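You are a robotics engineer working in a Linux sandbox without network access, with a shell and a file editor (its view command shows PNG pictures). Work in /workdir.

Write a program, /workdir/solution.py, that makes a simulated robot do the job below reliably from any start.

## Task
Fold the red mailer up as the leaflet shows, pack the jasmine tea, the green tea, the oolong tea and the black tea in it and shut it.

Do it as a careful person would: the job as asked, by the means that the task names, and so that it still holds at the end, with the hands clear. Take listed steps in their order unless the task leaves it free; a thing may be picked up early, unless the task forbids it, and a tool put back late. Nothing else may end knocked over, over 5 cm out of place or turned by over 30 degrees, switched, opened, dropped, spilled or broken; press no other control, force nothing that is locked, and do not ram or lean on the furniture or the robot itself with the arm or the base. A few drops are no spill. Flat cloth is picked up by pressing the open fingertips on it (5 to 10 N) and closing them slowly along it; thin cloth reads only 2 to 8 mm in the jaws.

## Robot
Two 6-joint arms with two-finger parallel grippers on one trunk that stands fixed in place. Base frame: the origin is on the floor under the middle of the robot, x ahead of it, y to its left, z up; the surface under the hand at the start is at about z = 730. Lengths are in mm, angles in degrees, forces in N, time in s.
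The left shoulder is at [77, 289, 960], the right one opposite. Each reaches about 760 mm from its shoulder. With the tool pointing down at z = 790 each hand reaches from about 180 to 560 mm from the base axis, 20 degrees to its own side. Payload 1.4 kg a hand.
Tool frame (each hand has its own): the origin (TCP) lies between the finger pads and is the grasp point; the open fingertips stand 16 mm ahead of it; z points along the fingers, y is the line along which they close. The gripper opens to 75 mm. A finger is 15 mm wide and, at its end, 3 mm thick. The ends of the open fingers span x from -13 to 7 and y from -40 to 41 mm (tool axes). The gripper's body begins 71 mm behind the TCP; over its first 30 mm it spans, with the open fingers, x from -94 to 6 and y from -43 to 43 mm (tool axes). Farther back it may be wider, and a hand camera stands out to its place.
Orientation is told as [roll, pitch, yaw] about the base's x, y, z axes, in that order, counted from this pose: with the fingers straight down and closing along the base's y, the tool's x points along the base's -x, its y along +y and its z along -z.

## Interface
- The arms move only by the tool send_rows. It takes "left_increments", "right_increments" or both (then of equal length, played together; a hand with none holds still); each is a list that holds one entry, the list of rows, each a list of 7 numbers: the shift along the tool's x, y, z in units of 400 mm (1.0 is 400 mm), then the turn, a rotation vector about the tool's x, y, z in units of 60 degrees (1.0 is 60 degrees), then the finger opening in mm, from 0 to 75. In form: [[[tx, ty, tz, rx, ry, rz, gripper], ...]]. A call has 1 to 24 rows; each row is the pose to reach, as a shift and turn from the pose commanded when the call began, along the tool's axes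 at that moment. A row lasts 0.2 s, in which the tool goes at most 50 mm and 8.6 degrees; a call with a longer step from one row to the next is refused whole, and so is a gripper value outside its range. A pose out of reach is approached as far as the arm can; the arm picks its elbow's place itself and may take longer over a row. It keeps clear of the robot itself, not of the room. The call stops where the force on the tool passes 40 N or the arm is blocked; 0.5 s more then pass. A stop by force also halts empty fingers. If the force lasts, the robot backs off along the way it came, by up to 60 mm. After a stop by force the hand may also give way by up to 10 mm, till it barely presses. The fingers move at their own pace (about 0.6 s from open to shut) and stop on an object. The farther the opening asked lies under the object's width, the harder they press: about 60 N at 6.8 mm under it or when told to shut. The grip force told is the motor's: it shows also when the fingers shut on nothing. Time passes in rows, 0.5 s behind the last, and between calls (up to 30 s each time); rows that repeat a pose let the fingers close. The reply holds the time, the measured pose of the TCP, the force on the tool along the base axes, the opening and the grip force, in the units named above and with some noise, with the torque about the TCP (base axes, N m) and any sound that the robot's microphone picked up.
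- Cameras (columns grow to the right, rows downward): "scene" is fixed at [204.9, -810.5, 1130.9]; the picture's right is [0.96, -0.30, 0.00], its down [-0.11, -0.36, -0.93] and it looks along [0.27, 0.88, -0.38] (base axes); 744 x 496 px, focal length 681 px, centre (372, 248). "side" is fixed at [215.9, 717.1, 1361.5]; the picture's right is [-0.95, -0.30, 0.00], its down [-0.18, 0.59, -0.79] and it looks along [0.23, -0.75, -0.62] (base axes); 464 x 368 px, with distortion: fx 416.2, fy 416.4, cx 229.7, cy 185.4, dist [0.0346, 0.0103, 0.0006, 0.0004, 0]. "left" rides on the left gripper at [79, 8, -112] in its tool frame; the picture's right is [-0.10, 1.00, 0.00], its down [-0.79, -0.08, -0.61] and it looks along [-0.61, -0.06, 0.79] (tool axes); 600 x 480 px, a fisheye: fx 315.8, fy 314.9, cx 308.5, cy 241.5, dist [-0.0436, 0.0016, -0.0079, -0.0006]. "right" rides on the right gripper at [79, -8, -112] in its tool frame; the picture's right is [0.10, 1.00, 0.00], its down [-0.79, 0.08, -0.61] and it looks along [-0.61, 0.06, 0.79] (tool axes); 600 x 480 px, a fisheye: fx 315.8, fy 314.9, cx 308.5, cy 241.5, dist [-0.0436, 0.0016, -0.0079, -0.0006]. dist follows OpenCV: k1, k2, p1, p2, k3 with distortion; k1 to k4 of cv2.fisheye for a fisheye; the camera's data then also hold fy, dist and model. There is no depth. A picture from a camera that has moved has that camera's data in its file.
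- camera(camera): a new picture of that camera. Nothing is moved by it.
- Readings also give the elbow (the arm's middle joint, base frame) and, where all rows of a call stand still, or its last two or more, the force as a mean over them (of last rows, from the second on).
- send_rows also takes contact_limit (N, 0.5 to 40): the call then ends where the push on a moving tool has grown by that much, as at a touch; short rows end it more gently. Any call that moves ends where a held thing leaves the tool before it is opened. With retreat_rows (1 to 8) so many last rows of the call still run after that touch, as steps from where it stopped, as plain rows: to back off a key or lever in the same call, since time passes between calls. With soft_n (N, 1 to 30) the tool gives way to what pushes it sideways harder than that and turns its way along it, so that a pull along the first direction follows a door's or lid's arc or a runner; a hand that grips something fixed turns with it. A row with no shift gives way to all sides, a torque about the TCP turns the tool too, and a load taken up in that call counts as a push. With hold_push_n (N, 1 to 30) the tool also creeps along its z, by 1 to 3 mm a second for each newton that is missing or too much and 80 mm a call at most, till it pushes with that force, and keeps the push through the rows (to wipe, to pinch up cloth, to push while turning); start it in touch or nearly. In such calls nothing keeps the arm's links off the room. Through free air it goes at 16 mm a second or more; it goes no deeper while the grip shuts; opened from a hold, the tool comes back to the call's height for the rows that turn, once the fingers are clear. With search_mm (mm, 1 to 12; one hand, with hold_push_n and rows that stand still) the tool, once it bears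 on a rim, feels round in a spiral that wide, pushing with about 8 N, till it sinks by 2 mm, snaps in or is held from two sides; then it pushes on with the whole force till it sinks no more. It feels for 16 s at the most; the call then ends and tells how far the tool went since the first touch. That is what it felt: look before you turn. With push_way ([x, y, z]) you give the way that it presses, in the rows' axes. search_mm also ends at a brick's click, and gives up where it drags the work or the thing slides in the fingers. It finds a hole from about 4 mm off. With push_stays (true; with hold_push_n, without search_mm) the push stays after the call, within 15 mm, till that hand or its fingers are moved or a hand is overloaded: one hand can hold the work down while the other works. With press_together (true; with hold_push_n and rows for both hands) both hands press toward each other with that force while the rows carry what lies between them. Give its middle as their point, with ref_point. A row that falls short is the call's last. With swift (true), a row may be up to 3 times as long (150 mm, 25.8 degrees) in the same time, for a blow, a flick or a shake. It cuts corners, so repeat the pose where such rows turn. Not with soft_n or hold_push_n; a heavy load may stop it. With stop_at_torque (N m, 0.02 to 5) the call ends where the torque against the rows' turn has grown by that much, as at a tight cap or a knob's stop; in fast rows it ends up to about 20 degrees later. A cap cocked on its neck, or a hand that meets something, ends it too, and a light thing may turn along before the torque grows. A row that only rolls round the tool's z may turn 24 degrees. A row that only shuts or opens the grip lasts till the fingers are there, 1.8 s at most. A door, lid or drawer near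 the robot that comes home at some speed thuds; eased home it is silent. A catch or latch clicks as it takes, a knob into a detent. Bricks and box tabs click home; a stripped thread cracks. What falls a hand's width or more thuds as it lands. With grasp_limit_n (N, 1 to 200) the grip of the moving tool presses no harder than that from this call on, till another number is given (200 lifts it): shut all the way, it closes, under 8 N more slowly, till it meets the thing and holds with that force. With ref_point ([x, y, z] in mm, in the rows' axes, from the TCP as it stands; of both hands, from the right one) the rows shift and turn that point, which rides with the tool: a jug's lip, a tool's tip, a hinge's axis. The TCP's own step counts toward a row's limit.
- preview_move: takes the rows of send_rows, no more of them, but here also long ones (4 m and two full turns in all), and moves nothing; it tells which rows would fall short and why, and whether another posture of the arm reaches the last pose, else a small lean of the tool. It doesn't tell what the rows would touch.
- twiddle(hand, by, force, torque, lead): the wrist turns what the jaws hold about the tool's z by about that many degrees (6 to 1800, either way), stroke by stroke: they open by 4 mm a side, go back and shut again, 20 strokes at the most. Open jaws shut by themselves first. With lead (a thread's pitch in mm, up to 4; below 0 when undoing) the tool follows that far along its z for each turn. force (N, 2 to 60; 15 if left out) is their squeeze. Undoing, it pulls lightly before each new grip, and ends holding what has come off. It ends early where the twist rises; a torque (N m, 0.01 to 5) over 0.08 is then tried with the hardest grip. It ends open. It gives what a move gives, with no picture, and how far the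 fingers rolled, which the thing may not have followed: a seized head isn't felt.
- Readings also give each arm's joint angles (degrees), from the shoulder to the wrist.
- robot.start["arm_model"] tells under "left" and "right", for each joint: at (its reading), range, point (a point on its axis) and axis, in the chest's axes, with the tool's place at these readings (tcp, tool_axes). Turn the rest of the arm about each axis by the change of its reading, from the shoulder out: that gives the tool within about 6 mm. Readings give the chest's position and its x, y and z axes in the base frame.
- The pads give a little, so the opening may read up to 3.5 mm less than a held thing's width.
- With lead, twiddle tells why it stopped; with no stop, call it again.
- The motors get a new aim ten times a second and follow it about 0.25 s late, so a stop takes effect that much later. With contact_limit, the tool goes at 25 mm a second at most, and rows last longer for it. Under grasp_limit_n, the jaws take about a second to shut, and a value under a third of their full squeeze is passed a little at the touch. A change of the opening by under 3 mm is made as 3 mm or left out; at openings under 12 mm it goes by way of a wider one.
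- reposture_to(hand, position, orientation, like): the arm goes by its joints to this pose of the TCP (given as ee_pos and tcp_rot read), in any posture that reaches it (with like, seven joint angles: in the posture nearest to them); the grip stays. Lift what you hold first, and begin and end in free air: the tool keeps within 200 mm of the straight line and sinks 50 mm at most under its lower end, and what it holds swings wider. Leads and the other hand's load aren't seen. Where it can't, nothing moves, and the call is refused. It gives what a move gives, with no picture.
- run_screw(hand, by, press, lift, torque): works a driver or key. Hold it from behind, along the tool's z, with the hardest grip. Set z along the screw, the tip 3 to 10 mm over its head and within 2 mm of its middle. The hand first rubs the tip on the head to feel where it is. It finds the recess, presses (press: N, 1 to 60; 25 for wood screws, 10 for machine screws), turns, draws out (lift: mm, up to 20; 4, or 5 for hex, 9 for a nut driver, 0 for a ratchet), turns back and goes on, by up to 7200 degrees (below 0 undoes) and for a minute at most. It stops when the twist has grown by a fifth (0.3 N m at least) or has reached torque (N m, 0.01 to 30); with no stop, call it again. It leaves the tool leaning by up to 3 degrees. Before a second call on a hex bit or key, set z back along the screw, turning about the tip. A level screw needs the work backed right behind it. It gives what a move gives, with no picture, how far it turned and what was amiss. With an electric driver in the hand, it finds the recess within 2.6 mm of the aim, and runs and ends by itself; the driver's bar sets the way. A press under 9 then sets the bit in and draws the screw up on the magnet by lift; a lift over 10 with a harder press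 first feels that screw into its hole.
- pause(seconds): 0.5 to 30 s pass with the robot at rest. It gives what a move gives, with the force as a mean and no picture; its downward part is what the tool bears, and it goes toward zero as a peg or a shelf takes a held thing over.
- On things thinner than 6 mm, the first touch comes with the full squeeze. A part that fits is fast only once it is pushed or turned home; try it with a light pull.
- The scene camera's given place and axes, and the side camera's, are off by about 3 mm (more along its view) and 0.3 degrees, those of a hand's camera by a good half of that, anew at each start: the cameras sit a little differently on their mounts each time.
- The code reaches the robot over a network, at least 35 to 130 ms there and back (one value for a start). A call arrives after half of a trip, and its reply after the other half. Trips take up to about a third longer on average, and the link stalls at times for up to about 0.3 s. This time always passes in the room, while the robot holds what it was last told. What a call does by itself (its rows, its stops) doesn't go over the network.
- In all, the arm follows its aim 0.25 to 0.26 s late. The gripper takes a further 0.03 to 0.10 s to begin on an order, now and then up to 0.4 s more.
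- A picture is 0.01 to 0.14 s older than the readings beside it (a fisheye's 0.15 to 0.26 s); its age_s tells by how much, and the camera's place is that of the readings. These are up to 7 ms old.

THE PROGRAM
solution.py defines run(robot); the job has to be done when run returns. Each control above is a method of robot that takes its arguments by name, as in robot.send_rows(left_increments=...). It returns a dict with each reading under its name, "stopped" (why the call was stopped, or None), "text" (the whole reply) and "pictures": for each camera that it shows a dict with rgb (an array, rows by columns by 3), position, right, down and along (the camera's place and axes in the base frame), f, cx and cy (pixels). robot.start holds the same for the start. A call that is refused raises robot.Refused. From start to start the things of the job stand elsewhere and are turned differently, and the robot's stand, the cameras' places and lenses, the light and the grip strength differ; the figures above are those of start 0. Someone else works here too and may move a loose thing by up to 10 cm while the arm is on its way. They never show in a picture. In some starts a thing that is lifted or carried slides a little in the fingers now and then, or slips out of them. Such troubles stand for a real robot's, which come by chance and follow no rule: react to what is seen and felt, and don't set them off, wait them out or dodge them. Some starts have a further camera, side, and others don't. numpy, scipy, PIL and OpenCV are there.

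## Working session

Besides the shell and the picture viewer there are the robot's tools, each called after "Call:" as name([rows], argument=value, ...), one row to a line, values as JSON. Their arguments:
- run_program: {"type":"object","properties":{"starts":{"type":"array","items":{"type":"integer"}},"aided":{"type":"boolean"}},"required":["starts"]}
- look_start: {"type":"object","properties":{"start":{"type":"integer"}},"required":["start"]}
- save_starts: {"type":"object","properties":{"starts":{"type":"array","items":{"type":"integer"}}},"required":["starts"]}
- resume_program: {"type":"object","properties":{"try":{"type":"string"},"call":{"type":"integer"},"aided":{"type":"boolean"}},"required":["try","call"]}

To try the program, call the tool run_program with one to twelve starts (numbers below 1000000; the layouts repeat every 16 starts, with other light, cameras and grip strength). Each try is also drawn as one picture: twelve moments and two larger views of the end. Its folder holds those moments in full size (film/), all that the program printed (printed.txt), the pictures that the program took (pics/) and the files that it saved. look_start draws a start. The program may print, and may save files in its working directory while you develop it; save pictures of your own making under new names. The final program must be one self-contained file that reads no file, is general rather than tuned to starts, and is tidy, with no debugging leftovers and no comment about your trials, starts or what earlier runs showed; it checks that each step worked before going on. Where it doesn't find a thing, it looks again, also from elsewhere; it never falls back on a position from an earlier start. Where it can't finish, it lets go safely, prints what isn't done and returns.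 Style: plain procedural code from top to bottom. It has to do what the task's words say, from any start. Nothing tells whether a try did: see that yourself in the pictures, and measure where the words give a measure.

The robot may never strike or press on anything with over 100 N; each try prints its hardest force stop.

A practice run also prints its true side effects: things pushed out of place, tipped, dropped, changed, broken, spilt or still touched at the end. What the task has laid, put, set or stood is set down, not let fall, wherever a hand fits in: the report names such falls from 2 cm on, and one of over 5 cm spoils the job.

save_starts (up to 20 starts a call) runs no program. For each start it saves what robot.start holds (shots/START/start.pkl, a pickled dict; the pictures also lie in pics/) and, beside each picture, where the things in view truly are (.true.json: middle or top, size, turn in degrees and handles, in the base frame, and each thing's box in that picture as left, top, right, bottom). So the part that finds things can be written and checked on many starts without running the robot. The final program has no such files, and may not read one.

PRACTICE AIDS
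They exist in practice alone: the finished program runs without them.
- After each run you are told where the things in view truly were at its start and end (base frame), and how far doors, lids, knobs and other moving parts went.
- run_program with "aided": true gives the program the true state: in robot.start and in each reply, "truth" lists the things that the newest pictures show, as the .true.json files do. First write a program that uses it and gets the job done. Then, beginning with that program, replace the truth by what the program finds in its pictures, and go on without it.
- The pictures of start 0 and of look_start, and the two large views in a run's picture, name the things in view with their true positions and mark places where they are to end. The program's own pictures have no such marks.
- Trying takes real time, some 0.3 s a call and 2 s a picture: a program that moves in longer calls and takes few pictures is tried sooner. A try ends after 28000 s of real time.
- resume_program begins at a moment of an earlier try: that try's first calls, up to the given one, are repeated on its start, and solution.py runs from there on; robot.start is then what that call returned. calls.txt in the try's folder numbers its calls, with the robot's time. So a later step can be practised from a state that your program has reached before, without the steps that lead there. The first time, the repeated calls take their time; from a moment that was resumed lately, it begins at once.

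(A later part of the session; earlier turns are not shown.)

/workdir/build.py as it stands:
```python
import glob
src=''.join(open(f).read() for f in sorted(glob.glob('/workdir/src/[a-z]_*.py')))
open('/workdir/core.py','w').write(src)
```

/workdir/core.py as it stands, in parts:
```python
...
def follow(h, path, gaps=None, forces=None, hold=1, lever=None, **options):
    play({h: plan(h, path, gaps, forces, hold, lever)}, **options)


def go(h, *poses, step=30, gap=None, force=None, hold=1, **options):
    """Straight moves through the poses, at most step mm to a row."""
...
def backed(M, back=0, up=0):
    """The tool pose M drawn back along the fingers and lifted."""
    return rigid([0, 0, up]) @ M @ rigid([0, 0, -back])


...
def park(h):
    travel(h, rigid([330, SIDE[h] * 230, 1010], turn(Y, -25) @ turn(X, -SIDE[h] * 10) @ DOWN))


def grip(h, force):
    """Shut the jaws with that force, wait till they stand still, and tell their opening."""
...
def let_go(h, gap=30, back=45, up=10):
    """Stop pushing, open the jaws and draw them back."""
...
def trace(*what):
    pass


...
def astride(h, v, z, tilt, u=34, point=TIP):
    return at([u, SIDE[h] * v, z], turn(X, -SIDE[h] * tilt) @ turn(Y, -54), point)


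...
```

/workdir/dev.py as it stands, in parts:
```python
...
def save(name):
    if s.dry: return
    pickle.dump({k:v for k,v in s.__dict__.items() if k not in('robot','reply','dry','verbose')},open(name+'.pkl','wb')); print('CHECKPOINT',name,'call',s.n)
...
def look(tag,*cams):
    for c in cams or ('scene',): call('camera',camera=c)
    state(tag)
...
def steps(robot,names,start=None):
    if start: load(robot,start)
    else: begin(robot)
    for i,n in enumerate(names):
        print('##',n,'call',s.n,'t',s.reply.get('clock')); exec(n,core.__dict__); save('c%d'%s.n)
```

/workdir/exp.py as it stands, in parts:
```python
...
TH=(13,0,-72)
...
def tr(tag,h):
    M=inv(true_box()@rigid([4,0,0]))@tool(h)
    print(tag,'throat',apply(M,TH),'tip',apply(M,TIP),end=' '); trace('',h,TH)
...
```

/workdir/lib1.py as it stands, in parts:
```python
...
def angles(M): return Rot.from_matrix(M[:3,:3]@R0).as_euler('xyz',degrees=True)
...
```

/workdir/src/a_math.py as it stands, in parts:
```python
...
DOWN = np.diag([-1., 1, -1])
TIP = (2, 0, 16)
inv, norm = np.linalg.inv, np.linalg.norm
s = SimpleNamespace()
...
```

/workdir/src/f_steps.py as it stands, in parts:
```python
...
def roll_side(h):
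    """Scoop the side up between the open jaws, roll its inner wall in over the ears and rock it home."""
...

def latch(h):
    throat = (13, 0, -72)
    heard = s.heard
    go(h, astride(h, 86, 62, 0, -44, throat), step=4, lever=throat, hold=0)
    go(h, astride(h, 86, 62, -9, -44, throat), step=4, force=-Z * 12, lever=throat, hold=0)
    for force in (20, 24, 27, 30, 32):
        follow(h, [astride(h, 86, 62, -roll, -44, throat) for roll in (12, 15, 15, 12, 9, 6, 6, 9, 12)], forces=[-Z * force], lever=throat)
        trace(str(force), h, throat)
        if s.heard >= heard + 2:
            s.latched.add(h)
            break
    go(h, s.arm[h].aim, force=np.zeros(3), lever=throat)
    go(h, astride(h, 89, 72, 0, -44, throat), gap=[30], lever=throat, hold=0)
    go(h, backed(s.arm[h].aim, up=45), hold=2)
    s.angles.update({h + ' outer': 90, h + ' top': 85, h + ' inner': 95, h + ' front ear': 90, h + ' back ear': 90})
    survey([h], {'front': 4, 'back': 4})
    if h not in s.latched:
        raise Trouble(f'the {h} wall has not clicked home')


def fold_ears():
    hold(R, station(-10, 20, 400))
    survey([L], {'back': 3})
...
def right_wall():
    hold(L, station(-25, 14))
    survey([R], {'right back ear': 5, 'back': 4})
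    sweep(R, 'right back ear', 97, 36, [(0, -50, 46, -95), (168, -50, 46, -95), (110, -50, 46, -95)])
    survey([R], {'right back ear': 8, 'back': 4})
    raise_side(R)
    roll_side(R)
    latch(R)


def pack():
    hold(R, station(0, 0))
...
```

```bash
cd /workdir; cat >> exp.py <<'E'
def latch_d(h,gap=20,roll=20,forces=(18,22,26,30,34,38),u=-38,v=85):
    heard=s.heard
    go(h,astride(h,v,64,-12,u,TH),step=4,gap=15,lever=TH,hold=1); tr('0',h)
    go(h,astride(h,v,61,-12,u,TH),force=-Z*12,lever=TH,hold=2); tr('12',h)
    go(h,astride(h,v,61,-roll,u,TH),gap=[gap],lever=TH,hold=2); tr('roll',h)
    for f in forces:
        go(h,astride(h,v,61,-roll,u,TH),force=-Z*f,lever=TH,hold=3)
        tr(str(f),h)
        if s.heard>=heard+2: break
core.latch_d=latch_d
E
cat > solution.py <<'E'
import sys; sys.path.insert(0,'/workdir')
from exp import *
@guarded
def run(robot):
    steps(robot,['latch_d(L)'],'/workdir/runs/088_start6/c333.pkl')
E
```

```text
(no output)
```

Call:
resume_program(try="088_start6", call=333, aided=true)

```text
start 6: the program ran to its end; ended at 514 s after 9 calls; force stops 0; side effects: present right back ear is still touched; present left side is still touched; present left inner is still touched; present left roll is still touched; picture: runs/091_start6/film.png
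truly, at the start (base frame, mm): red mailer middle [377.0, -31.0, 731.0], turned -88.0 degrees; jasmine tea middle [469.0, 258.0, 740.0], turned -90.0 degrees; red mailer inside top [381.0, -31.0, 732.0], turned -88.0 degrees; green tea middle [577.0, -320.0, 740.0], turned -141.0 degrees; oolong tea middle [625.0, 261.0, 740.0], turned 128.0 degrees; black tea middle [279.0, -320.0, 740.0], turned -158.0 degrees; red mailer right outer wall middle [381.0, -153.0, 731.0], turned to -0.0 degrees (shut 90.0, open 0.0); red mailer right wall top middle [382.0, -185.0, 731.0], turned to 0.0 degrees (shut 90.0, open 0.0); red mailer right front ear middle [296.0, -148.0, 731.0], turned to -0.0 degrees (shut 90.0, open 0.0); red mailer right inner wall middle [383.0, -216.0, 731.0], turned to 0.0 degrees (shut 90.0, open 0.0); red mailer left front ear middle [289.0, 80.0, 731.0], turned to -0.0 degrees (shut 90.0, open 0.0); red mailer right back ear middle [464.0, -142.0, 731.0], turned to 0.0 degrees (shut 90.0, open 0.0); red mailer front wall middle [291.0, -34.0, 731.0], turned to 0.0 degrees (shut 90.0, open 0.0); red mailer left outer wall middle [373.0, 90.0, 731.0], turned to -0.0 degrees (shut 90.0, open 0.0); red mailer left wall top middle [371.0, 122.0, 731.0], turned to 0.0 degrees (shut 90.0, open 0.0); red mailer back wall middle [462.0, -28.0, 731.0], turned to -0.0 degrees (shut 90.0, open 0.0)
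truly, at the end (base frame, mm): red mailer middle [404.0, 33.0, 731.0], turned -107.0 degrees; jasmine tea middle [438.0, 345.0, 740.0], turned -83.0 degrees; red mailer inside top [408.0, 31.0, 732.0], turned -107.0 degrees; green tea middle [577.0, -320.0, 740.0], turned -141.0 degrees; oolong tea middle [625.0, 261.0, 740.0], turned 128.0 degrees; black tea middle [279.0, -320.0, 740.0], turned -158.0 degrees; red mailer left outer wall middle [431.0, 120.0, 761.0], turned to 90.4 degrees (shut 90.0, open 0.0); red mailer left inner wall middle [429.0, 115.0, 764.0], turned to 119.7 degrees (shut 90.0, open 0.0); red mailer right back ear middle [410.0, -81.0, 759.0], turned to 43.2 degrees (shut 90.0, open 0.0); red mailer left wall top middle [430.0, 118.0, 791.0], turned to 60.0 degrees (shut 90.0, open 0.0); red mailer right outer wall middle [368.0, -84.0, 732.0], turned to 0.8 degrees (shut 90.0, open 0.0); red mailer left front ear middle [400.0, 127.0, 759.0], turned to 90.0 degrees (shut 90.0, open 0.0); red mailer right inner wall middle [354.0, -131.0, 757.0], turned to 59.1 degrees (shut 90.0, open 0.0); red mailer right wall top middle [359.0, -114.0, 732.0], turned to -0.3 degrees (shut 90.0, open 0.0); red mailer right front ear middle [348.0, -44.0, 759.0], turned to 89.1 degrees (shut 90.0, open 0.0); red mailer right lid wing middle [425.0, -83.0, 846.0], turned to 0.1 degrees (shut 90.0, open 0.0)
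truly, parts that move: red mailer right outer wall turns from 90 (shut) to 0 (open) degrees: -0 at the start, -0 to 0.8 on the way, 0.8 at the end; red mailer right wall top turns from 90 (shut) to 0 (open) degrees: 0 at the start, -0.3 to 0 on the way, -0.3 at the end; red mailer right front ear turns from 90 (shut) to 0 (open) degrees: -0 at the start, -0 to 89.1 on the way, 89.1 at the end; red mailer right inner wall turns from 90 (shut) to 0 (open) degrees: 0 at the start, 0 to 59.1 on the way, 59.1 at the end; red mailer left front ear turns from 90 (shut) to 0 (open) degrees: -0 at the start, -0 to 90.2 on the way, 90 at the end; red mailer right back ear turns from 90 (shut) to 0 (open) degrees: 0 at the start, 0 to 45.1 on the way, 43.2 at the end; red mailer front wall turns from 90 (shut) to 0 (open) degrees: 0 at the start, 0 to 0 on the way, 0 at the end; red mailer left outer wall turns from 90 (shut) to 0 (open) degrees: -0 at the start, -0 to 90.5 on the way, 90.4 at the end
## latch_d(L) call 333 t 501.1
0 throat [-42.   78.4  72.5] tip [36.7 90.8 33.6]  l [-32.8  80.8  72.5] g 16.0 7.9 F [-5.3, 3.6, 8.1]  T 404 33 -17  lo=90 lt=44 li=128
12 throat [-42.1  79.7  62.3] tip [35.9 92.8 22.3]  l [-32.8  82.1  62.3] g 15.7 6.7 F [-1.6, 0.5, 12.8]  T 404 33 -17  lo=90 lt=54 li=125
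roll throat [-43.   77.9  58.5] tip [34.4 95.3 18.9]  l [-33.8  80.4  58.5] g 20.4 4.2 F [1.0, 2.8, 9.5]  T 404 33 -17  lo=90 lt=60 li=120
18 throat [-44.1  78.3  57.8] tip [33.1 95.8 17.8]  l [-34.9  80.8  57.8] g 20.7 4.5 F [0.7, 0.3, 14.2]  T 404 33 -17  lo=90 lt=60 li=120
22 throat [-46.2  78.7  56.6] tip [30.8 96.2 16.2]  l [-36.9  81.4  56.6] g 20.7 5.2 F [2.0, -0.3, 16.0]  T 404 33 -17  lo=90 lt=60 li=120
26 throat [-47.   78.8  56.1] tip [29.8 96.2 15.3]  l [-37.7  81.5  56.1] g 20.7 5.0 F [0.4, 0.4, 19.7]  T 404 33 -17  lo=90 lt=60 li=120
30 throat [-47.4  78.7  55.8] tip [29.4 95.8 14.9]  l [-38.1  81.4  55.8] g 20.7 5.6 F [2.2, 0.4, 22.4]  T 404 33 -17  lo=90 lt=60 li=120
34 throat [-49.3  79.4  52.2] tip [27.  96.7 10.5]  l [-40.   82.2  52.2] g 20.7 5.3 F [3.5, -0.9, 24.0]  T 404 33 -17  lo=90 lt=60 li=120
38 throat [-49.5  79.4  51.8] tip [26.7 96.7 10. ]  l [-40.2  82.2  51.8] g 20.7 6.0 F [3.7, -0.9, 28.1]  T 404 33 -17  lo=90 lt=60 li=120
CHECKPOINT c342 call 342
```

```bash
cd /workdir; ls runs/091_start6/film runs/091_start6/pics | tail -30 | tr '\n' ' '; python -c "
from PIL import Image
im=Image.open('runs/091_start6/film.png'); print(im.size)
im.crop((0,600,1280,1000)).save('tmp/m.png')"
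```

```text
runs/091_start6/film: 00_500s.png 01_500s.png 02_500s.png 03_500s.png 04_500s.png 05_500s.png 06_514s.png 07_514s.png 08_514s.png 09_514s.png 10_514s.png 11_514s.png (1280, 1000)ls: cannot access 'runs/091_start6/pics': No such file or directory
```

View /workdir/tmp/m.png

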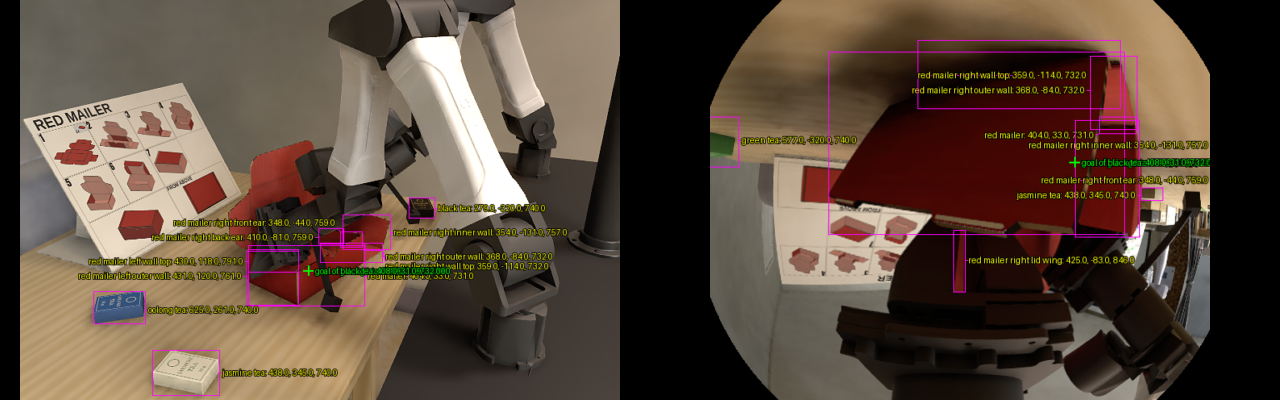

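```bash
cd /workdir; cat >> exp.py <<'E'
def latch_e(h,squeeze=3,rolls=(6,9,6,3,6),forces=(12,18,22,26,30,34,38),u=-42,v=87):
    heard=s.heard
    go(h,astride(h,v,70,-rolls[-1],u,TH),step=4,gap=[20],lever=TH,hold=2); tr('0',h)
    grip(h,squeeze); tr('g',h)
    for f in forces:
        follow(h,[astride(h,v,61,-r,u,TH) for r in rolls],forces=-Z*f,lever=TH,hold=2)
        tr(str(f),h)
        if s.heard>=heard+2: break
core.latch_e=latch_e
E
cat > solution.py <<'E'
import sys; sys.path.insert(0,'/workdir')
from exp import *
@guarded
def run(robot):
    steps(robot,['latch_e(L)','look("x",L,R,"scene","side")'],'/workdir/runs/088_start6/c333.pkl')
E
```

```text
(no output)
```

Call:
resume_program(try="088_start6", call=333, aided=true)

```text
start 6: the program crashed; ended at 519 s after 10 calls; force stops 0; side effects: present right back ear is still touched; present left side is still touched; present left inner is still touched; present left roll is still touched; picture: runs/092_start6/film.png
truly, at the start (base frame, mm): red mailer middle [377.0, -31.0, 731.0], turned -88.0 degrees; jasmine tea middle [469.0, 258.0, 740.0], turned -90.0 degrees; red mailer inside top [381.0, -31.0, 732.0], turned -88.0 degrees; green tea middle [577.0, -320.0, 740.0], turned -141.0 degrees; oolong tea middle [625.0, 261.0, 740.0], turned 128.0 degrees; black tea middle [279.0, -320.0, 740.0], turned -158.0 degrees; red mailer right outer wall middle [381.0, -153.0, 731.0], turned to -0.0 degrees (shut 90.0, open 0.0); red mailer right wall top middle [382.0, -185.0, 731.0], turned to 0.0 degrees (shut 90.0, open 0.0); red mailer right front ear middle [296.0, -148.0, 731.0], turned to -0.0 degrees (shut 90.0, open 0.0); red mailer right inner wall middle [383.0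, -216.0, 731.0], turned to 0.0 degrees (shut 90.0, open 0.0); red mailer left front ear middle [289.0, 80.0, 731.0], turned to -0.0 degrees (shut 90.0, open 0.0); red mailer right back ear middle [464.0, -142.0, 731.0], turned to 0.0 degrees (shut 90.0, open 0.0); red mailer front wall middle [291.0, -34.0, 731.0], turned to 0.0 degrees (shut 90.0, open 0.0); red mailer left outer wall middle [373.0, 90.0, 731.0], turned to -0.0 degrees (shut 90.0, open 0.0); red mailer left wall top middle [371.0, 122.0, 731.0], turned to 0.0 degrees (shut 90.0, open 0.0); red mailer back wall middle [462.0, -28.0, 731.0], turned to -0.0 degrees (shut 90.0, open 0.0)
truly, at the end (base frame, mm): red mailer middle [400.0, 32.0, 731.0], turned -105.0 degrees; jasmine tea middle [438.0, 345.0, 740.0], turned -83.0 degrees; red mailer inside top [404.0, 31.0, 732.0], turned -105.0 degrees; green tea middle [577.0, -320.0, 740.0], turned -141.0 degrees; oolong tea middle [625.0, 261.0, 740.0], turned 128.0 degrees; black tea middle [279.0, -320.0, 740.0], turned -158.0 degrees; red mailer left inner wall middle [423.0, 116.0, 763.0], turned to 111.7 degrees (shut 90.0, open 0.0); red mailer left outer wall middle [424.0, 121.0, 761.0], turned to 90.4 degrees (shut 90.0, open 0.0); red mailer right back ear middle [409.0, -81.0, 759.0], turned to 45.0 degrees (shut 90.0, open 0.0); red mailer left wall top middle [423.0, 118.0, 791.0], turned to 68.4 degrees (shut 90.0, open 0.0); red mailer right outer wall middle [368.0, -85.0, 732.0], turned to 0.8 degrees (shut 90.0, open 0.0); red mailer left front ear middle [393.0, 126.0, 759.0], turned to 89.9 degrees (shut 90.0, open 0.0); red mailer right inner wall middle [356.0, -133.0, 757.0], turned to 59.1 degrees (shut 90.0, open 0.0);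 red mailer right wall top middle [360.0, -116.0, 732.0], turned to -0.3 degrees (shut 90.0, open 0.0); red mailer right front ear middle [347.0, -46.0, 759.0], turned to 89.0 degrees (shut 90.0, open 0.0); red mailer right lid wing middle [426.0, -82.0, 846.0], turned to 0.1 degrees (shut 90.0, open 0.0)
truly, parts that move: red mailer right outer wall turns from 90 (shut) to 0 (open) degrees: -0 at the start, -0 to 0.8 on the way, 0.8 at the end; red mailer right wall top turns from 90 (shut) to 0 (open) degrees: 0 at the start, -0.3 to 0 on the way, -0.3 at the end; red mailer right front ear turns from 90 (shut) to 0 (open) degrees: -0 at the start, -0 to 89.1 on the way, 89 at the end; red mailer right inner wall turns from 90 (shut) to 0 (open) degrees: 0 at the start, 0 to 59.1 on the way, 59.1 at the end; red mailer left front ear turns from 90 (shut) to 0 (open) degrees: -0 at the start, -0 to 90.1 on the way, 89.9 at the end; red mailer right back ear turns from 90 (shut) to 0 (open) degrees: 0 at the start, 0 to 45.1 on the way, 45 at the end; red mailer front wall turns from 90 (shut) to 0 (open) degrees: 0 at the start, 0 to 0 on the way, 0 at the end; red mailer left outer wall turns from 90 (shut) to 0 (open) degrees: -0 at the start, -0 to 90.5 on the way, 90.4 at the end
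## latch_e(L) call 333 t 501.1
0 throat [-41.9  83.3  72.9] tip [36.5 87.6 31.7]  l [-38.9  82.6  72.9] g 19.9 0.5 F [-3.0, 1.8, 3.1]  T 400 32 -15  lo=90 lt=32 li=131
g throat [-41.9  83.8  72.5] tip [36.5 88.7 31.3]  l [-38.9  83.1  72.5] g 16.5 3.5 F [-2.3, 2.0, 3.6]  T 400 32 -15  lo=90 lt=36 li=131
12 throat [-44.9  84.4  62. ] tip [32.8 90.1 19.7]  l [-41.9  83.8  62. ] g 16.2 1.5 F [-5.1, 3.2, 15.5]  T 400 32 -15  lo=90 lt=45 li=127
18 throat [-46.4  84.5  60.1] tip [31.2 90.5 17.6]  l [-43.4  83.9  60.1] g 9.8 6.2 F [-5.2, 3.6, 20.4]  T 400 32 -15  lo=90 lt=62 li=118
22 throat [-47.7  84.6  58.4] tip [29.7 89.8 15.4]  l [-44.7  84.1  58.4] g 8.1 30.9 F [-6.5, 6.9, 25.5]  T 400 32 -15  lo=90 lt=64 li=116
26 throat [-49.   84.9  56. ] tip [28.  90.1 12.3]  l [-46.   84.4  56. ] g 8.1 30.9 F [-5.7, 6.4, 27.8]  T 400 32 -15  lo=90 lt=65 li=115
30 throat [-50.1  85.2  55.5] tip [26.6 90.5 11.4]  l [-47.1  84.7  55.5] g 8.1 31.3 F [-5.1, 6.5, 31.2]  T 400 32 -15  lo=90 lt=66 li=114
34 throat [-51.8  85.7  54.4] tip [24.7 91.  10. ]  l [-48.8  85.2  54.4] g 8.1 30.9 F [-5.7, 8.1, 33.7]  T 400 32 -15  lo=90 lt=67 li=113
38 throat [-52.2  85.7  53.8] tip [24.2 91.   9.2]  l [-49.2  85.3  53.8] g 8.1 30.9 F [-5.9, 5.2, 38.2]  T 400 32 -15  lo=90 lt=68 li=112
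CHECKPOINT c343 call 343
## look("x",L,R,"scene","side") call 343 t 519.2
Traceback (most recent call last):
  File "/workdir/dev.py", line 47, in run
    try: main(robot)
         ~~~~^^^^^^^
  File "solution.py", line 5, in run
    steps(robot,['latch_e(L)','look("x",L,R,"scene","side")'],'/workdir/runs/088_start6/c333.pkl')
    ~~~~~^^^^^^^^^^^^^^^^^^^^^^^^^^^^^^^^^^^^^^^^^^^^^^^^^^^^^^^^^^^^^^^^^^^^^^^^^^^^^^^^^^^^^^^^^
  File "/workdir/dev.py", line 88, in steps
    print('##',n,'call',s.n,'t',s.reply.get('clock')); exec(n,core.__dict__); save('c%d'%s.n)
                                                       ~~~~^^^^^^^^^^^^^^^^^
  File "<string>", line 1, in <module>
NameError: name 'look' is not defined
```

```bash
cd /workdir; cat >> exp.py <<'E'
def latch_f(h,forces=(27,31,35),u=-42,v=86,gap=15):
    heard=s.heard
    go(h,astride(h,v,68,-8,u,TH),step=4,gap=[gap],lever=TH,hold=1); tr('0',h)
    for f in forces:
        go(h,astride(h,v,62,-14,u,TH),force=-Z*5,lever=TH,hold=2); tr('5',h)
        follow(h,[s.arm[h].aim]*3,forces=-Z*f,hold=2); tr(str(f),h)
        for r in (12,10,8,6):
            follow(h,[astride(h,v,62,-k,u,TH) for k in (r+1,r)],hold=1); tr('  r%d'%r,h)
            if s.heard>=heard+2: return
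core.latch_f=latch_f
core.look=look
E
cat > solution.py <<'E'
import sys; sys.path.insert(0,'/workdir')
from exp import *
@guarded
def run(robot):
    steps(robot,['latch_f(L)'],'/workdir/runs/088_start6/c333.pkl')
E
```

```text
(no output)
```

Call:
resume_program(try="088_start6", call=333, aided=true)

```text
start 6: the program ran to its end; ended at 521 s after 14 calls; force stops 0; side effects: present right back ear is still touched; present left side is still touched; present left inner is still touched; present left roll is still touched; picture: runs/093_start6/film.png
truly, at the start (base frame, mm): red mailer middle [377.0, -31.0, 731.0], turned -88.0 degrees; jasmine tea middle [469.0, 258.0, 740.0], turned -90.0 degrees; red mailer inside top [381.0, -31.0, 732.0], turned -88.0 degrees; green tea middle [577.0, -320.0, 740.0], turned -141.0 degrees; oolong tea middle [625.0, 261.0, 740.0], turned 128.0 degrees; black tea middle [279.0, -320.0, 740.0], turned -158.0 degrees; red mailer right outer wall middle [381.0, -153.0, 731.0], turned to -0.0 degrees (shut 90.0, open 0.0); red mailer right wall top middle [382.0, -185.0, 731.0], turned to 0.0 degrees (shut 90.0, open 0.0); red mailer right front ear middle [296.0, -148.0, 731.0], turned to -0.0 degrees (shut 90.0, open 0.0); red mailer right inner wall middle [383.0, -216.0, 731.0], turned to 0.0 degrees (shut 90.0, open 0.0); red mailer left front ear middle [289.0, 80.0, 731.0], turned to -0.0 degrees (shut 90.0, open 0.0); red mailer right back ear middle [464.0, -142.0, 731.0], turned to 0.0 degrees (shut 90.0, open 0.0); red mailer front wall middle [291.0, -34.0, 731.0], turned to 0.0 degrees (shut 90.0, open 0.0); red mailer left outer wall middle [373.0, 90.0, 731.0], turned to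 -0.0 degrees (shut 90.0, open 0.0); red mailer left wall top middle [371.0, 122.0, 731.0], turned to 0.0 degrees (shut 90.0, open 0.0); red mailer back wall middle [462.0, -28.0, 731.0], turned to -0.0 degrees (shut 90.0, open 0.0)
truly, at the end (base frame, mm): red mailer middle [398.0, 33.0, 731.0], turned -105.0 degrees; jasmine tea middle [438.0, 345.0, 740.0], turned -83.0 degrees; green tea middle [577.0, -320.0, 740.0], turned -141.0 degrees; oolong tea middle [625.0, 261.0, 740.0], turned 128.0 degrees; black tea middle [279.0, -320.0, 740.0], turned -158.0 degrees; red mailer left outer wall middle [421.0, 123.0, 761.0], turned to 89.8 degrees (shut 90.0, open 0.0); red mailer left inner wall middle [420.0, 117.0, 762.0], turned to 96.9 degrees (shut 90.0, open 0.0); red mailer right back ear middle [408.0, -80.0, 759.0], turned to 44.9 degrees (shut 90.0, open 0.0); red mailer left wall top middle [421.0, 120.0, 790.0], turned to 83.5 degrees (shut 90.0, open 0.0); red mailer right outer wall middle [368.0, -84.0, 732.0], turned to 0.8 degrees (shut 90.0, open 0.0); red mailer left front ear middle [390.0, 128.0, 759.0], turned to 89.5 degrees (shut 90.0, open 0.0); red mailer right inner wall middle [355.0, -132.0, 757.0], turned to 59.1 degrees (shut 90.0, open 0.0); red mailer right wall top middle [360.0, -115.0, 732.0], turned to -0.3 degrees (shut 90.0, open 0.0); red mailer right front ear middle [345.0, -46.0, 759.0], turned to 89.0 degrees (shut 90.0, open 0.0); red mailer right lid wing middle [424.0, -81.0, 846.0], turned to 0.1 degrees (shut 90.0, open 0.0); red mailer left lid wing middle [472.0, 121.0, 846.0], turned to 10.9 degrees (shut 90.0, open 0.0)
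truly, parts that move: red mailer right outer wall turns from 90 (shut) to 0 (open) degrees: -0 at the start, -0 to 0.8 on the way, 0.8 at the end; red mailer right wall top turns from 90 (shut) to 0 (open) degrees: 0 at the start, -0.3 to 0 on the way, -0.3 at the end; red mailer right front ear turns from 90 (shut) to 0 (open) degrees: -0 at the start, -0 to 89.1 on the way, 89 at the end; red mailer right inner wall turns from 90 (shut) to 0 (open) degrees: 0 at the start, 0 to 59.1 on the way, 59.1 at the end; red mailer left front ear turns from 90 (shut) to 0 (open) degrees: -0 at the start, -0 to 90.1 on the way, 89.5 at the end; red mailer right back ear turns from 90 (shut) to 0 (open) degrees: 0 at the start, 0 to 45.1 on the way, 44.9 at the end; red mailer front wall turns from 90 (shut) to 0 (open) degrees: 0 at the start, 0 to 0 on the way, 0 at the end; red mailer left outer wall turns from 90 (shut) to 0 (open) degrees: -0 at the start, -0 to 90.5 on the way, 89.8 at the end
## latch_f(L) call 333 t 501.1
0 throat [-43.   81.4  74.5] tip [35.8 89.5 34.6]  l [-36.7  81.8  74.5] g 15.7 6.0 F [-3.6, 2.8, 4.9]  T 402 32 -16  lo=90 lt=37 li=131
5 throat [-41.5  80.2  69.4] tip [37.7 93.  31.6]  l [-35.2  80.5  69.4] g 15.7 5.5 F [-5.7, 2.7, 11.4]  T 402 32 -16  lo=90 lt=49 li=127
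27 throat [-48.6  82.2  57.4] tip [29.3 94.9 16.9]  l [-42.3  82.8  57.4] g 15.7 6.4 F [1.3, 0.7, 19.3]  T 402 32 -16  lo=90 lt=57 li=122
  ! 337 stopped in row 3 (left hand): the held thing left the tool; the commanded pose is now the measured one
  r12 throat [-48.9  83.3  58.4] tip [28.8 92.7 16.7]  l [-46.2  83.8  58.4] g 14.8 1.2 F [0.3, -2.5, 16.0]  T 400 33 -15  lo=90 lt=58 li=120
  r10 throat [-48.8  83.2  57.9] tip [28.7 92.5 15.8]  l [-46.1  83.6  57.9] g 14.8 1.2 F [2.6, -3.7, 16.8]  T 400 33 -15  lo=90 lt=65 li=113
  r8 throat [-48.8  83.4  58.2] tip [28.5 91.6 15.7]  l [-46.1  83.9  58.2] g 14.6 0.6 F [2.5, -4.6, 17.9]  T 400 33 -15  lo=90 lt=68 li=109
  r6 throat [-48.8  83.7  58.3] tip [28.5 90.7 15.3]  l [-46.1  84.1  58.3] g 14.6 0.9 F [2.6, -4.8, 18.7]  T 400 33 -15  lo=90 lt=68 li=108
5 throat [-43.9  82.3  60.6] tip [33.7 93.8 19.3]  l [-41.2  82.6  60.6] g 15.7 6.0 F [-1.6, 3.0, 7.4]  T 400 33 -15  lo=90 lt=70 li=110
31 throat [-50.7  84.5  53.3] tip [25.7 96.2  9.8]  l [-47.9  85.   53.3] g 15.7 5.7 F [0.7, -1.6, 25.3]  T 400 33 -15  lo=90 lt=75 li=105
  ! 345 heard: click, click
  ! 345 stopped in row 3 (left hand): the held thing left the tool; the commanded pose is now the measured one
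  r12 throat [-50.8  84.2  56.5] tip [25.9 94.6 13.2]  l [-50.   84.3  56.5] g 14.8 1.8 F [2.4, -3.4, 20.8]  T 398 33 -15  lo=90 lt=84 li=97
CHECKPOINT c347 call 347
```

```bash
cd /workdir; python - <<'E'
p='src/f_steps.py'; t=open(p).read()
a=t.index('def latch(h):'); b=t.index("    s.angles.update({h + ' outer': 90")
t=t[:a]+'''def latch(h):
    """Press the ridge of a side down with the gripper's throat till both tabs click into the floor.
    Rolled outward, the inner fingertip holds the tabs over their slots; rolling back lets the ridge sink."""
    heard, force = s.heard, 28

    def pose(roll, z=62):
        return astride(h, 86, z, -roll, -42, THROAT)

    go(h, pose(8, 68), step=4, lever=THROAT)
    for _ in range(9):
        go(h, pose(14), force=-Z * 5, hold=2)
        follow(h, [pose(14)] * 3, forces=-Z * force, hold=2)
        force += 3 * (s.reply[h + '_wrist_force'][2] < 31)
        follow(h, [pose(roll) for roll in range(13, 6, -1)])
        trace(str(force), h, THROAT)
        if s.heard >= heard + 2:
            s.latched.add(h)
            break
    go(h, pose(5, 64), force=np.zeros(3))
    go(h, astride(h, 89, 72, 0, -42, THROAT), gap=[30], hold=0)
    go(h, backed(s.arm[h].aim, up=45), hold=2)
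'''+t[b:]
open(p,'w').write(t)
p='src/a_math.py'; t=open(p).read()
t=t.replace("TIP = (2, 0, 16)\n","TIP, THROAT = (2, 0, 16), (13, 0, -72)\n")
open(p,'w').write(t)
E
python build.py
cat > solution.py <<'E'
import sys; sys.path.insert(0,'/workdir')
from exp import *
@guarded
def run(robot):
    steps(robot,['latch(L)','s.mute=["left","front"]; right_wall()','s.mute=["e"]; pack()'],'/workdir/runs/088_start6/c333.pkl')
E
```

```text
(no output)
```

Call:
resume_program(try="088_start6", call=333, aided=true)

```text
start 6: the program ran to its end; ended at 601 s after 74 calls; force stops 0; side effects: present right side is still touched; present right inner is still touched; present left side is still touched; present left inner is still touched; picture: runs/094_start6/film.png
truly, at the start (base frame, mm): red mailer middle [377.0, -31.0, 731.0], turned -88.0 degrees; jasmine tea middle [469.0, 258.0, 740.0], turned -90.0 degrees; red mailer inside top [381.0, -31.0, 732.0], turned -88.0 degrees; green tea middle [577.0, -320.0, 740.0], turned -141.0 degrees; oolong tea middle [625.0, 261.0, 740.0], turned 128.0 degrees; black tea middle [279.0, -320.0, 740.0], turned -158.0 degrees; red mailer right outer wall middle [381.0, -153.0, 731.0], turned to -0.0 degrees (shut 90.0, open 0.0); red mailer right wall top middle [382.0, -185.0, 731.0], turned to 0.0 degrees (shut 90.0, open 0.0); red mailer right front ear middle [296.0, -148.0, 731.0], turned to -0.0 degrees (shut 90.0, open 0.0); red mailer right inner wall middle [383.0, -216.0, 731.0], turned to 0.0 degrees (shut 90.0, open 0.0); red mailer left front ear middle [289.0, 80.0, 731.0], turned to -0.0 degrees (shut 90.0, open 0.0); red mailer right back ear middle [464.0, -142.0, 731.0], turned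 to 0.0 degrees (shut 90.0, open 0.0); red mailer front wall middle [291.0, -34.0, 731.0], turned to 0.0 degrees (shut 90.0, open 0.0); red mailer left outer wall middle [373.0, 90.0, 731.0], turned to -0.0 degrees (shut 90.0, open 0.0); red mailer left wall top middle [371.0, 122.0, 731.0], turned to 0.0 degrees (shut 90.0, open 0.0); red mailer back wall middle [462.0, -28.0, 731.0], turned to -0.0 degrees (shut 90.0, open 0.0)
truly, at the end (base frame, mm): red mailer middle [397.0, -23.0, 731.0], turned -76.0 degrees; jasmine tea middle [438.0, 345.0, 740.0], turned -83.0 degrees; green tea middle [577.0, -320.0, 740.0], turned -141.0 degrees; oolong tea middle [625.0, 261.0, 740.0], turned 128.0 degrees; black tea middle [279.0, -320.0, 740.0], turned -158.0 degrees; red mailer left outer wall middle [376.0, 66.0, 761.0], turned to 90.3 degrees (shut 90.0, open 0.0); red mailer left wall top middle [376.0, 63.0, 790.0], turned to 87.7 degrees (shut 90.0, open 0.0); red mailer left front ear middle [346.0, 56.0, 759.0], turned to 89.8 degrees (shut 90.0, open 0.0); red mailer right inner wall middle [417.0, -107.0, 764.0], turned to 122.8 degrees (shut 90.0, open 0.0); red mailer right outer wall middle [419.0, -113.0, 761.0], turned to 90.4 degrees (shut 90.0, open 0.0); red mailer right wall top middle [418.0, -110.0, 791.0], turned to 56.1 degrees (shut 90.0, open 0.0); red mailer right front ear middle [388.0, -117.0, 759.0], turned to 90.0 degrees (shut 90.0, open 0.0); red mailer right lid wing middle [475.0, -112.0, 846.0], turned to 0.1 degrees (shut 90.0, open 0.0); red mailer back wall middle [452.0, -10.0, 761.0], turned to 90.6 degrees (shut 90.0, open 0.0); red mailer left lid wing middle [422.0, 89.0, 846.0], turned to 10.9 degrees (shut 90.0, open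 0.0); red mailer front wall middle [343.0, -36.0, 760.0], turned to 90.4 degrees (shut 90.0, open 0.0)
truly, parts that move: red mailer right outer wall turns from 90 (shut) to 0 (open) degrees: -0 at the start, -0 to 90.5 on the way, 90.4 at the end; red mailer right wall top turns from 90 (shut) to 0 (open) degrees: 0 at the start, -2.2 to 56.1 on the way, 56.1 at the end; red mailer right front ear turns from 90 (shut) to 0 (open) degrees: -0 at the start, -0 to 90.2 on the way, 90 at the end; red mailer right inner wall turns from 90 (shut) to 0 (open) degrees: 0 at the start, 0 to 138.1 on the way, 122.8 at the end; red mailer left front ear turns from 90 (shut) to 0 (open) degrees: -0 at the start, -0 to 90.1 on the way, 89.8 at the end; red mailer right back ear turns from 90 (shut) to 0 (open) degrees: 0 at the start, 0 to 168.5 on the way, 90 at the end; red mailer front wall turns from 90 (shut) to 0 (open) degrees: 0 at the start, 0 to 90.4 on the way, 90.4 at the end; red mailer left outer wall turns from 90 (shut) to 0 (open) degrees: -0 at the start, -0 to 90.5 on the way, 90.3 at the end
-14  lo=90 lt=88 li=92
  sv 350 off [5. 2.] -0.1 moved 3 1 q 0.79 n 223 front 82/91? back 90/67?
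CHECKPOINT c350 call 350
## s.mute=["left","front"]; right_wall() call 350 t 522.4
  sv 354 off [5. 3.] -0.2 moved 1 0 q 0.82 n 347 
took l [-4.3 88.7 30.4] g 7.3 40.7 F [-0.6, -0.9, 0.0]  T 397 35 -14 1 ri=59 rbe=45
swung l [-7.6 90.9 28. ] g 7.3 41.3 F [-3.9, 4.8, 2.1]  T 396 -24 13  back=91
  sv 368 off [5. 1.] 0.1 moved 5 1 q 0.94 n 449 rbe 45/44? back 89/91
over r [ 47.2 -55.1  41.8] g 0.0 43.2 F [-4.9, -3.5, 2.3]  T 396 -24 13  rbe=168 back=91
  sv 376 off [6. 2.] -0.0 moved 1 0 q 0.79 n 366 rbe 84/87 back 89/91?
took r [ -11.7 -172.1   25. ] g 1.7 34.7 F [0.7, -1.1, -0.9]  T 396 -24 13  ri=58
swung r [ -12.  -157.6   56.9] g 1.7 34.6 F [0.1, -0.9, -4.8]  T 396 -24 13  ro=26 ri=49 rbe=87
swung r [ -12.2 -129.8   81.5] g 1.7 34.9 F [0.2, -3.2, -4.5]  T 396 -24 13  ro=55 ri=35
swung r [-13.2 -86.9  90.6] g 1.7 34.5 F [-3.8, -6.0, -0.1]  T 396 -24 13  ro=88 rt=-2 ri=22
swung r [ -12.9 -131.9   76.4] g 1.7 34.8 F [4.0, 2.2, -0.3]  T 396 -24 13  ro=50 rt=-1 ri=46
  sv 391 off [4. 2.] 0.0 moved 2 0 q 0.90 n 296 ro 41/41 ri 48/48 front 78/90 back 89/91?
(160, 59) r [  31.3 -160.6   55.3] g 48.7 0.0 F [3.9, -0.8, -4.4]  T 396 -24 13  ro=44 ri=53 rbe=87
(130, 68) r [  33.8 -131.3   66.6] g 48.7 0.0 F [3.0, -1.8, -3.8]  T 396 -24 13  ro=55 rt=2 ri=69 rbe=88
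(103, 68) r [  33.6 -104.3   67. ] g 48.7 0.4 F [3.3, -1.2, -4.2]  T 396 -24 13  ro=64 rt=4 ri=82 rbe=88
(74, 62) r [ 34.9 -78.9  61.7] g 51.8 0.5 F [-1.7, -1.5, -2.1]  T 396 -24 13  ro=90 rt=3 ri=71 rbe=90
(73, 50) r [ 36.5 -76.4  53.6] g 45.9 0.2 F [-1.5, -2.9, -2.2]  T 396 -24 13  ro=90 rt=5 ri=91 rbe=90 back=91
(74, 42) r [ 37.3 -76.8  45.5] g 37.2 0.2 F [-0.9, -1.6, -2.6]  T 396 -24 13  ro=90 rt=8 ri=112 rbe=90 back=91
(76.5, 36) r [ 37.1 -78.7  40.5] g 31.1 0.5 F [-4.0, -4.0, 5.5]  T 396 -24 13  ro=90 rt=9 ri=125 rbe=90 back=91
(84.5, 31) r [ 36.9 -86.1  38. ] g 15.7 9.9 F [-5.5, -3.9, 8.3]  T 396 -23 13  ro=90 rt=20 ri=138 rbe=90 back=91
  ! 401 stopped in row 4 (right hand): the held thing left the tool; the commanded pose is now the measured one
  ! 404 right hand out of reach, approached as far as the arm can: row 1 (row 1: the arm would meet the other arm; short by 32.0 mm and 6.0 degrees)
ERR the move ended early: out of reach [('run', 5), ('steps', 88), ('<module>', 1), ('right_wall', 1499), ('latch', 1454), ('follow', 480), ('play', 473), ('send', 425)]
end T 397 -23 14  ro=90 rt=56 ri=123 back=91
```

```bash
cd /workdir; python - <<'E'
p='src/f_steps.py'; t=open(p).read()
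t=t.replace("    roll_side(R)\n    latch(R)\n","    roll_side(R)\n    let_go(L)\n    park(L)\n    latch(R)\n")
open(p,'w').write(t)
E
python build.py
cat > solution.py <<'E'
import sys; sys.path.insert(0,'/workdir')
from exp import *
@guarded
def run(robot):
    steps(robot,['s.mute=["left","front"]; right_wall()','s.mute=["e"]; pack()'],'/workdir/runs/094_start6/c350.pkl')
E
```

```text
(no output)
```

Call:
resume_program(try="094_start6", call=350, aided=true)

```text
start 6: the program ran to its end; ended at 753 s after 143 calls; force stops 0; side effects: none; picture: runs/095_start6/film.png
truly, at the start (base frame, mm): red mailer middle [377.0, -31.0, 731.0], turned -88.0 degrees; jasmine tea middle [469.0, 258.0, 740.0], turned -90.0 degrees; red mailer inside top [381.0, -31.0, 732.0], turned -88.0 degrees; green tea middle [577.0, -320.0, 740.0], turned -141.0 degrees; oolong tea middle [625.0, 261.0, 740.0], turned 128.0 degrees; black tea middle [279.0, -320.0, 740.0], turned -158.0 degrees; red mailer right outer wall middle [381.0, -153.0, 731.0], turned to -0.0 degrees (shut 90.0, open 0.0); red mailer right wall top middle [382.0, -185.0, 731.0], turned to 0.0 degrees (shut 90.0, open 0.0); red mailer right front ear middle [296.0, -148.0, 731.0], turned to -0.0 degrees (shut 90.0, open 0.0); red mailer right inner wall middle [383.0, -216.0, 731.0], turned to 0.0 degrees (shut 90.0, open 0.0); red mailer left front ear middle [289.0, 80.0, 731.0], turned to -0.0 degrees (shut 90.0, open 0.0); red mailer right back ear middle [464.0, -142.0, 731.0], turned to 0.0 degrees (shut 90.0, open 0.0); red mailer front wall middle [291.0, -34.0, 731.0], turned to 0.0 degrees (shut 90.0, open 0.0); red mailer left outer wall middle [373.0, 90.0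, 731.0], turned to -0.0 degrees (shut 90.0, open 0.0); red mailer left wall top middle [371.0, 122.0, 731.0], turned to 0.0 degrees (shut 90.0, open 0.0); red mailer back wall middle [462.0, -28.0, 731.0], turned to -0.0 degrees (shut 90.0, open 0.0)
truly, at the end (base frame, mm): red mailer middle [399.0, -6.0, 731.0], turned -89.0 degrees; jasmine tea middle [403.0, 24.0, 742.0], turned -91.0 degrees; red mailer inside top [403.0, -6.0, 732.0], turned -89.0 degrees; green tea middle [397.0, -39.0, 762.0], turned -89.0 degrees; oolong tea middle [399.0, 27.0, 762.0], turned 89.0 degrees; red mailer right wall top middle [401.0, -96.0, 790.0], turned to 82.3 degrees (shut 90.0, open 0.0); red mailer front wall middle [343.0, -7.0, 760.0], turned to 90.4 degrees (shut 90.0, open 0.0); red mailer right inner wall middle [400.0, -92.0, 762.0], turned to 96.9 degrees (shut 90.0, open 0.0); red mailer lid middle [454.0, -5.0, 845.0], turned to 0.1 degrees (shut 90.0, open 0.0); red mailer right outer wall middle [401.0, -98.0, 761.0], turned to 89.6 degrees (shut 90.0, open 0.0); red mailer right lid wing middle [456.0, -109.0, 846.0], turned to 0.1 degrees (shut 90.0, open 0.0); red mailer back wall middle [455.0, -5.0, 761.0], turned to 90.6 degrees (shut 90.0, open 0.0); red mailer left wall top middle [397.0, 83.0, 790.0], turned to 85.4 degrees (shut 90.0, open 0.0); red mailer tuck flap middle [453.0, -5.0, 925.0], turned to 0.1 degrees (shut 90.0, open 0.0); red mailer left inner wall middle [397.0, 80.0, 761.0], turned to 93.9 degrees (shut 90.0, open 0.0); red mailer left outer wall middle [397.0, 86.0, 761.0], turned to 89.5 degrees (shut 90.0, open 0.0)
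truly, parts that move: red mailer right outer wall turns from 90 (shut) to 0 (open) degrees: -0 at the start, -0 to 90.5 on the way, 89.6 at the end; red mailer right wall top turns from 90 (shut) to 0 (open) degrees: 0 at the start, -2.3 to 85.1 on the way, 82.3 at the end; red mailer right front ear turns from 90 (shut) to 0 (open) degrees: -0 at the start, -0 to 90.2 on the way, 89.5 at the end; red mailer right inner wall turns from 90 (shut) to 0 (open) degrees: 0 at the start, 0 to 136 on the way, 96.9 at the end; red mailer left front ear turns from 90 (shut) to 0 (open) degrees: -0 at the start, -0 to 90.1 on the way, 89.5 at the end; red mailer right back ear turns from 90 (shut) to 0 (open) degrees: 0 at the start, 0 to 169.1 on the way, 89.5 at the end; red mailer front wall turns from 90 (shut) to 0 (open) degrees: 0 at the start, 0 to 90.4 on the way, 90.4 at the end; red mailer left outer wall turns from 90 (shut) to 0 (open) degrees: -0 at the start, -0 to 90.5 on the way, 89.5 at the end
ht hand): the held thing left the tool; the commanded pose is now the measured one
(84.5, 31) r [ 37.9 -86.4  38.2] g 15.4 4.1 F [-5.4, -5.3, 7.2]  T 396 -23 12  ro=90 rt=24 ri=136 rbe=90 back=91
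  ! 409 stopped in row 4 (right hand): the held thing left the tool; the commanded pose is now the measured one
31 r [-49.  -88.5  57.2] g 15.1 2.0 F [1.4, 2.6, 20.2]  T 393 -24 14 3 ro=90 rt=70 ri=110 rbe=90 back=91
  ! 413 stopped in row 6 (right hand): the held thing left the tool; the commanded pose is now the measured one
  ! 414 heard: click, click
34 r [-54.4 -90.2  54.9] g 14.8 1.5 F [1.1, 3.5, 25.3]  T 388 -27 14 1 ro=90 rt=85 ri=95 rbe=90 back=91
  sv 420 off [10.  1.] 0.5 moved 11 4 q 0.84 n 440 front 85/90 back 91/91
CHECKPOINT c420 call 420
## s.mute=["e"]; pack() call 420 t 623.9
  sv 424 off [ 5. -1.] -0.3 moved 5 1 q 0.80 n 620 
took r [ -3.2 -89.3  31.3] g 7.3 42.9 F [3.8, 3.9, -0.9]  T 381 -31 16  
swung r [ -5.2 -92.6  30.5] g 7.3 42.0 F [-3.1, -4.0, 5.4]  T 397 -5 1  
  sv 439 off [4. 1.] 0.4 moved 5 0 q 0.85 n 860 back 89/91 lid 3/0
plan jasmine tea 14 ('left',) T 398 -5 0  
plan jasmine tea 14 ('left',) T 398 -5 0  
close jasmine tea [439.  346.1] 97 0.79 3 T 398 -5 0  
tea l [ 37.2 349.7   3.7] g 45.4 6.3 F [-2.8, -1.1, 1.2]  T 398 -5 0  
above l [-14.   34.5  86.9] g 45.4 6.4 F [-1.0, -0.1, 1.5]  T 398 -5 0  
down l [ 0.2 30.4  6. ] g 45.4 5.9 F [-1.1, 1.3, 3.8]  T 398 -5 0  
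plan black tea 12 ('right',) T 398 -5 0  
plan black tea 12 ('right',) T 398 -5 0  
close black tea [ 286. -315.] 19 0.75 3 T 398 -5 0  
tea r [-121.2 -312.5    5.4] g 45.4 13.3 F [-2.2, -0.9, 2.0]  T 398 -5 0  
above r [-17.  -37.8  82.7] g 45.4 12.5 F [-2.4, -2.6, 0.2]  T 398 -5 0  
down r [ -4.  -33.9   6.3] g 45.4 12.7 F [-4.9, -4.8, 8.1]  T 398 -5 0  
plan oolong tea 14 ('left',) T 398 -5 0  
plan oolong tea 14 ('left',) T 398 -5 0  
close oolong tea [629. 262.] 129 0.82 1 T 398 -5 0  
tea l [228.  264.7   3. ] g 45.4 9.3 F [-7.0, 0.2, 2.6]  T 398 -5 0  
above l [-9.6 34.8 87.9] g 45.4 9.1 F [-1.7, 1.1, 0.3]  T 398 -5 0  
down l [-0.9 31.6 24.6] g 45.4 9.1 F [-1.5, 1.5, 3.7]  T 398 -5 0  
plan green tea 12 ('right',) T 399 -6 1  
plan green tea 12 ('right',) T 399 -6 1  
close green tea [ 582. -316.] 39 0.78 2 T 399 -6 1  
tea r [ 180.1 -313.9    6.6] g 45.1 11.0 F [1.5, 0.3, 0.3]  T 399 -6 1  
above r [-15.2 -38.5  82.9] g 45.1 10.3 F [-3.1, -2.9, 0.9]  T 399 -6 1  
down r [ -4.1 -32.   25.9] g 45.1 10.3 F [-1.6, -1.3, 7.0]  T 399 -6 1  
CHECKPOINT c493 call 493
```

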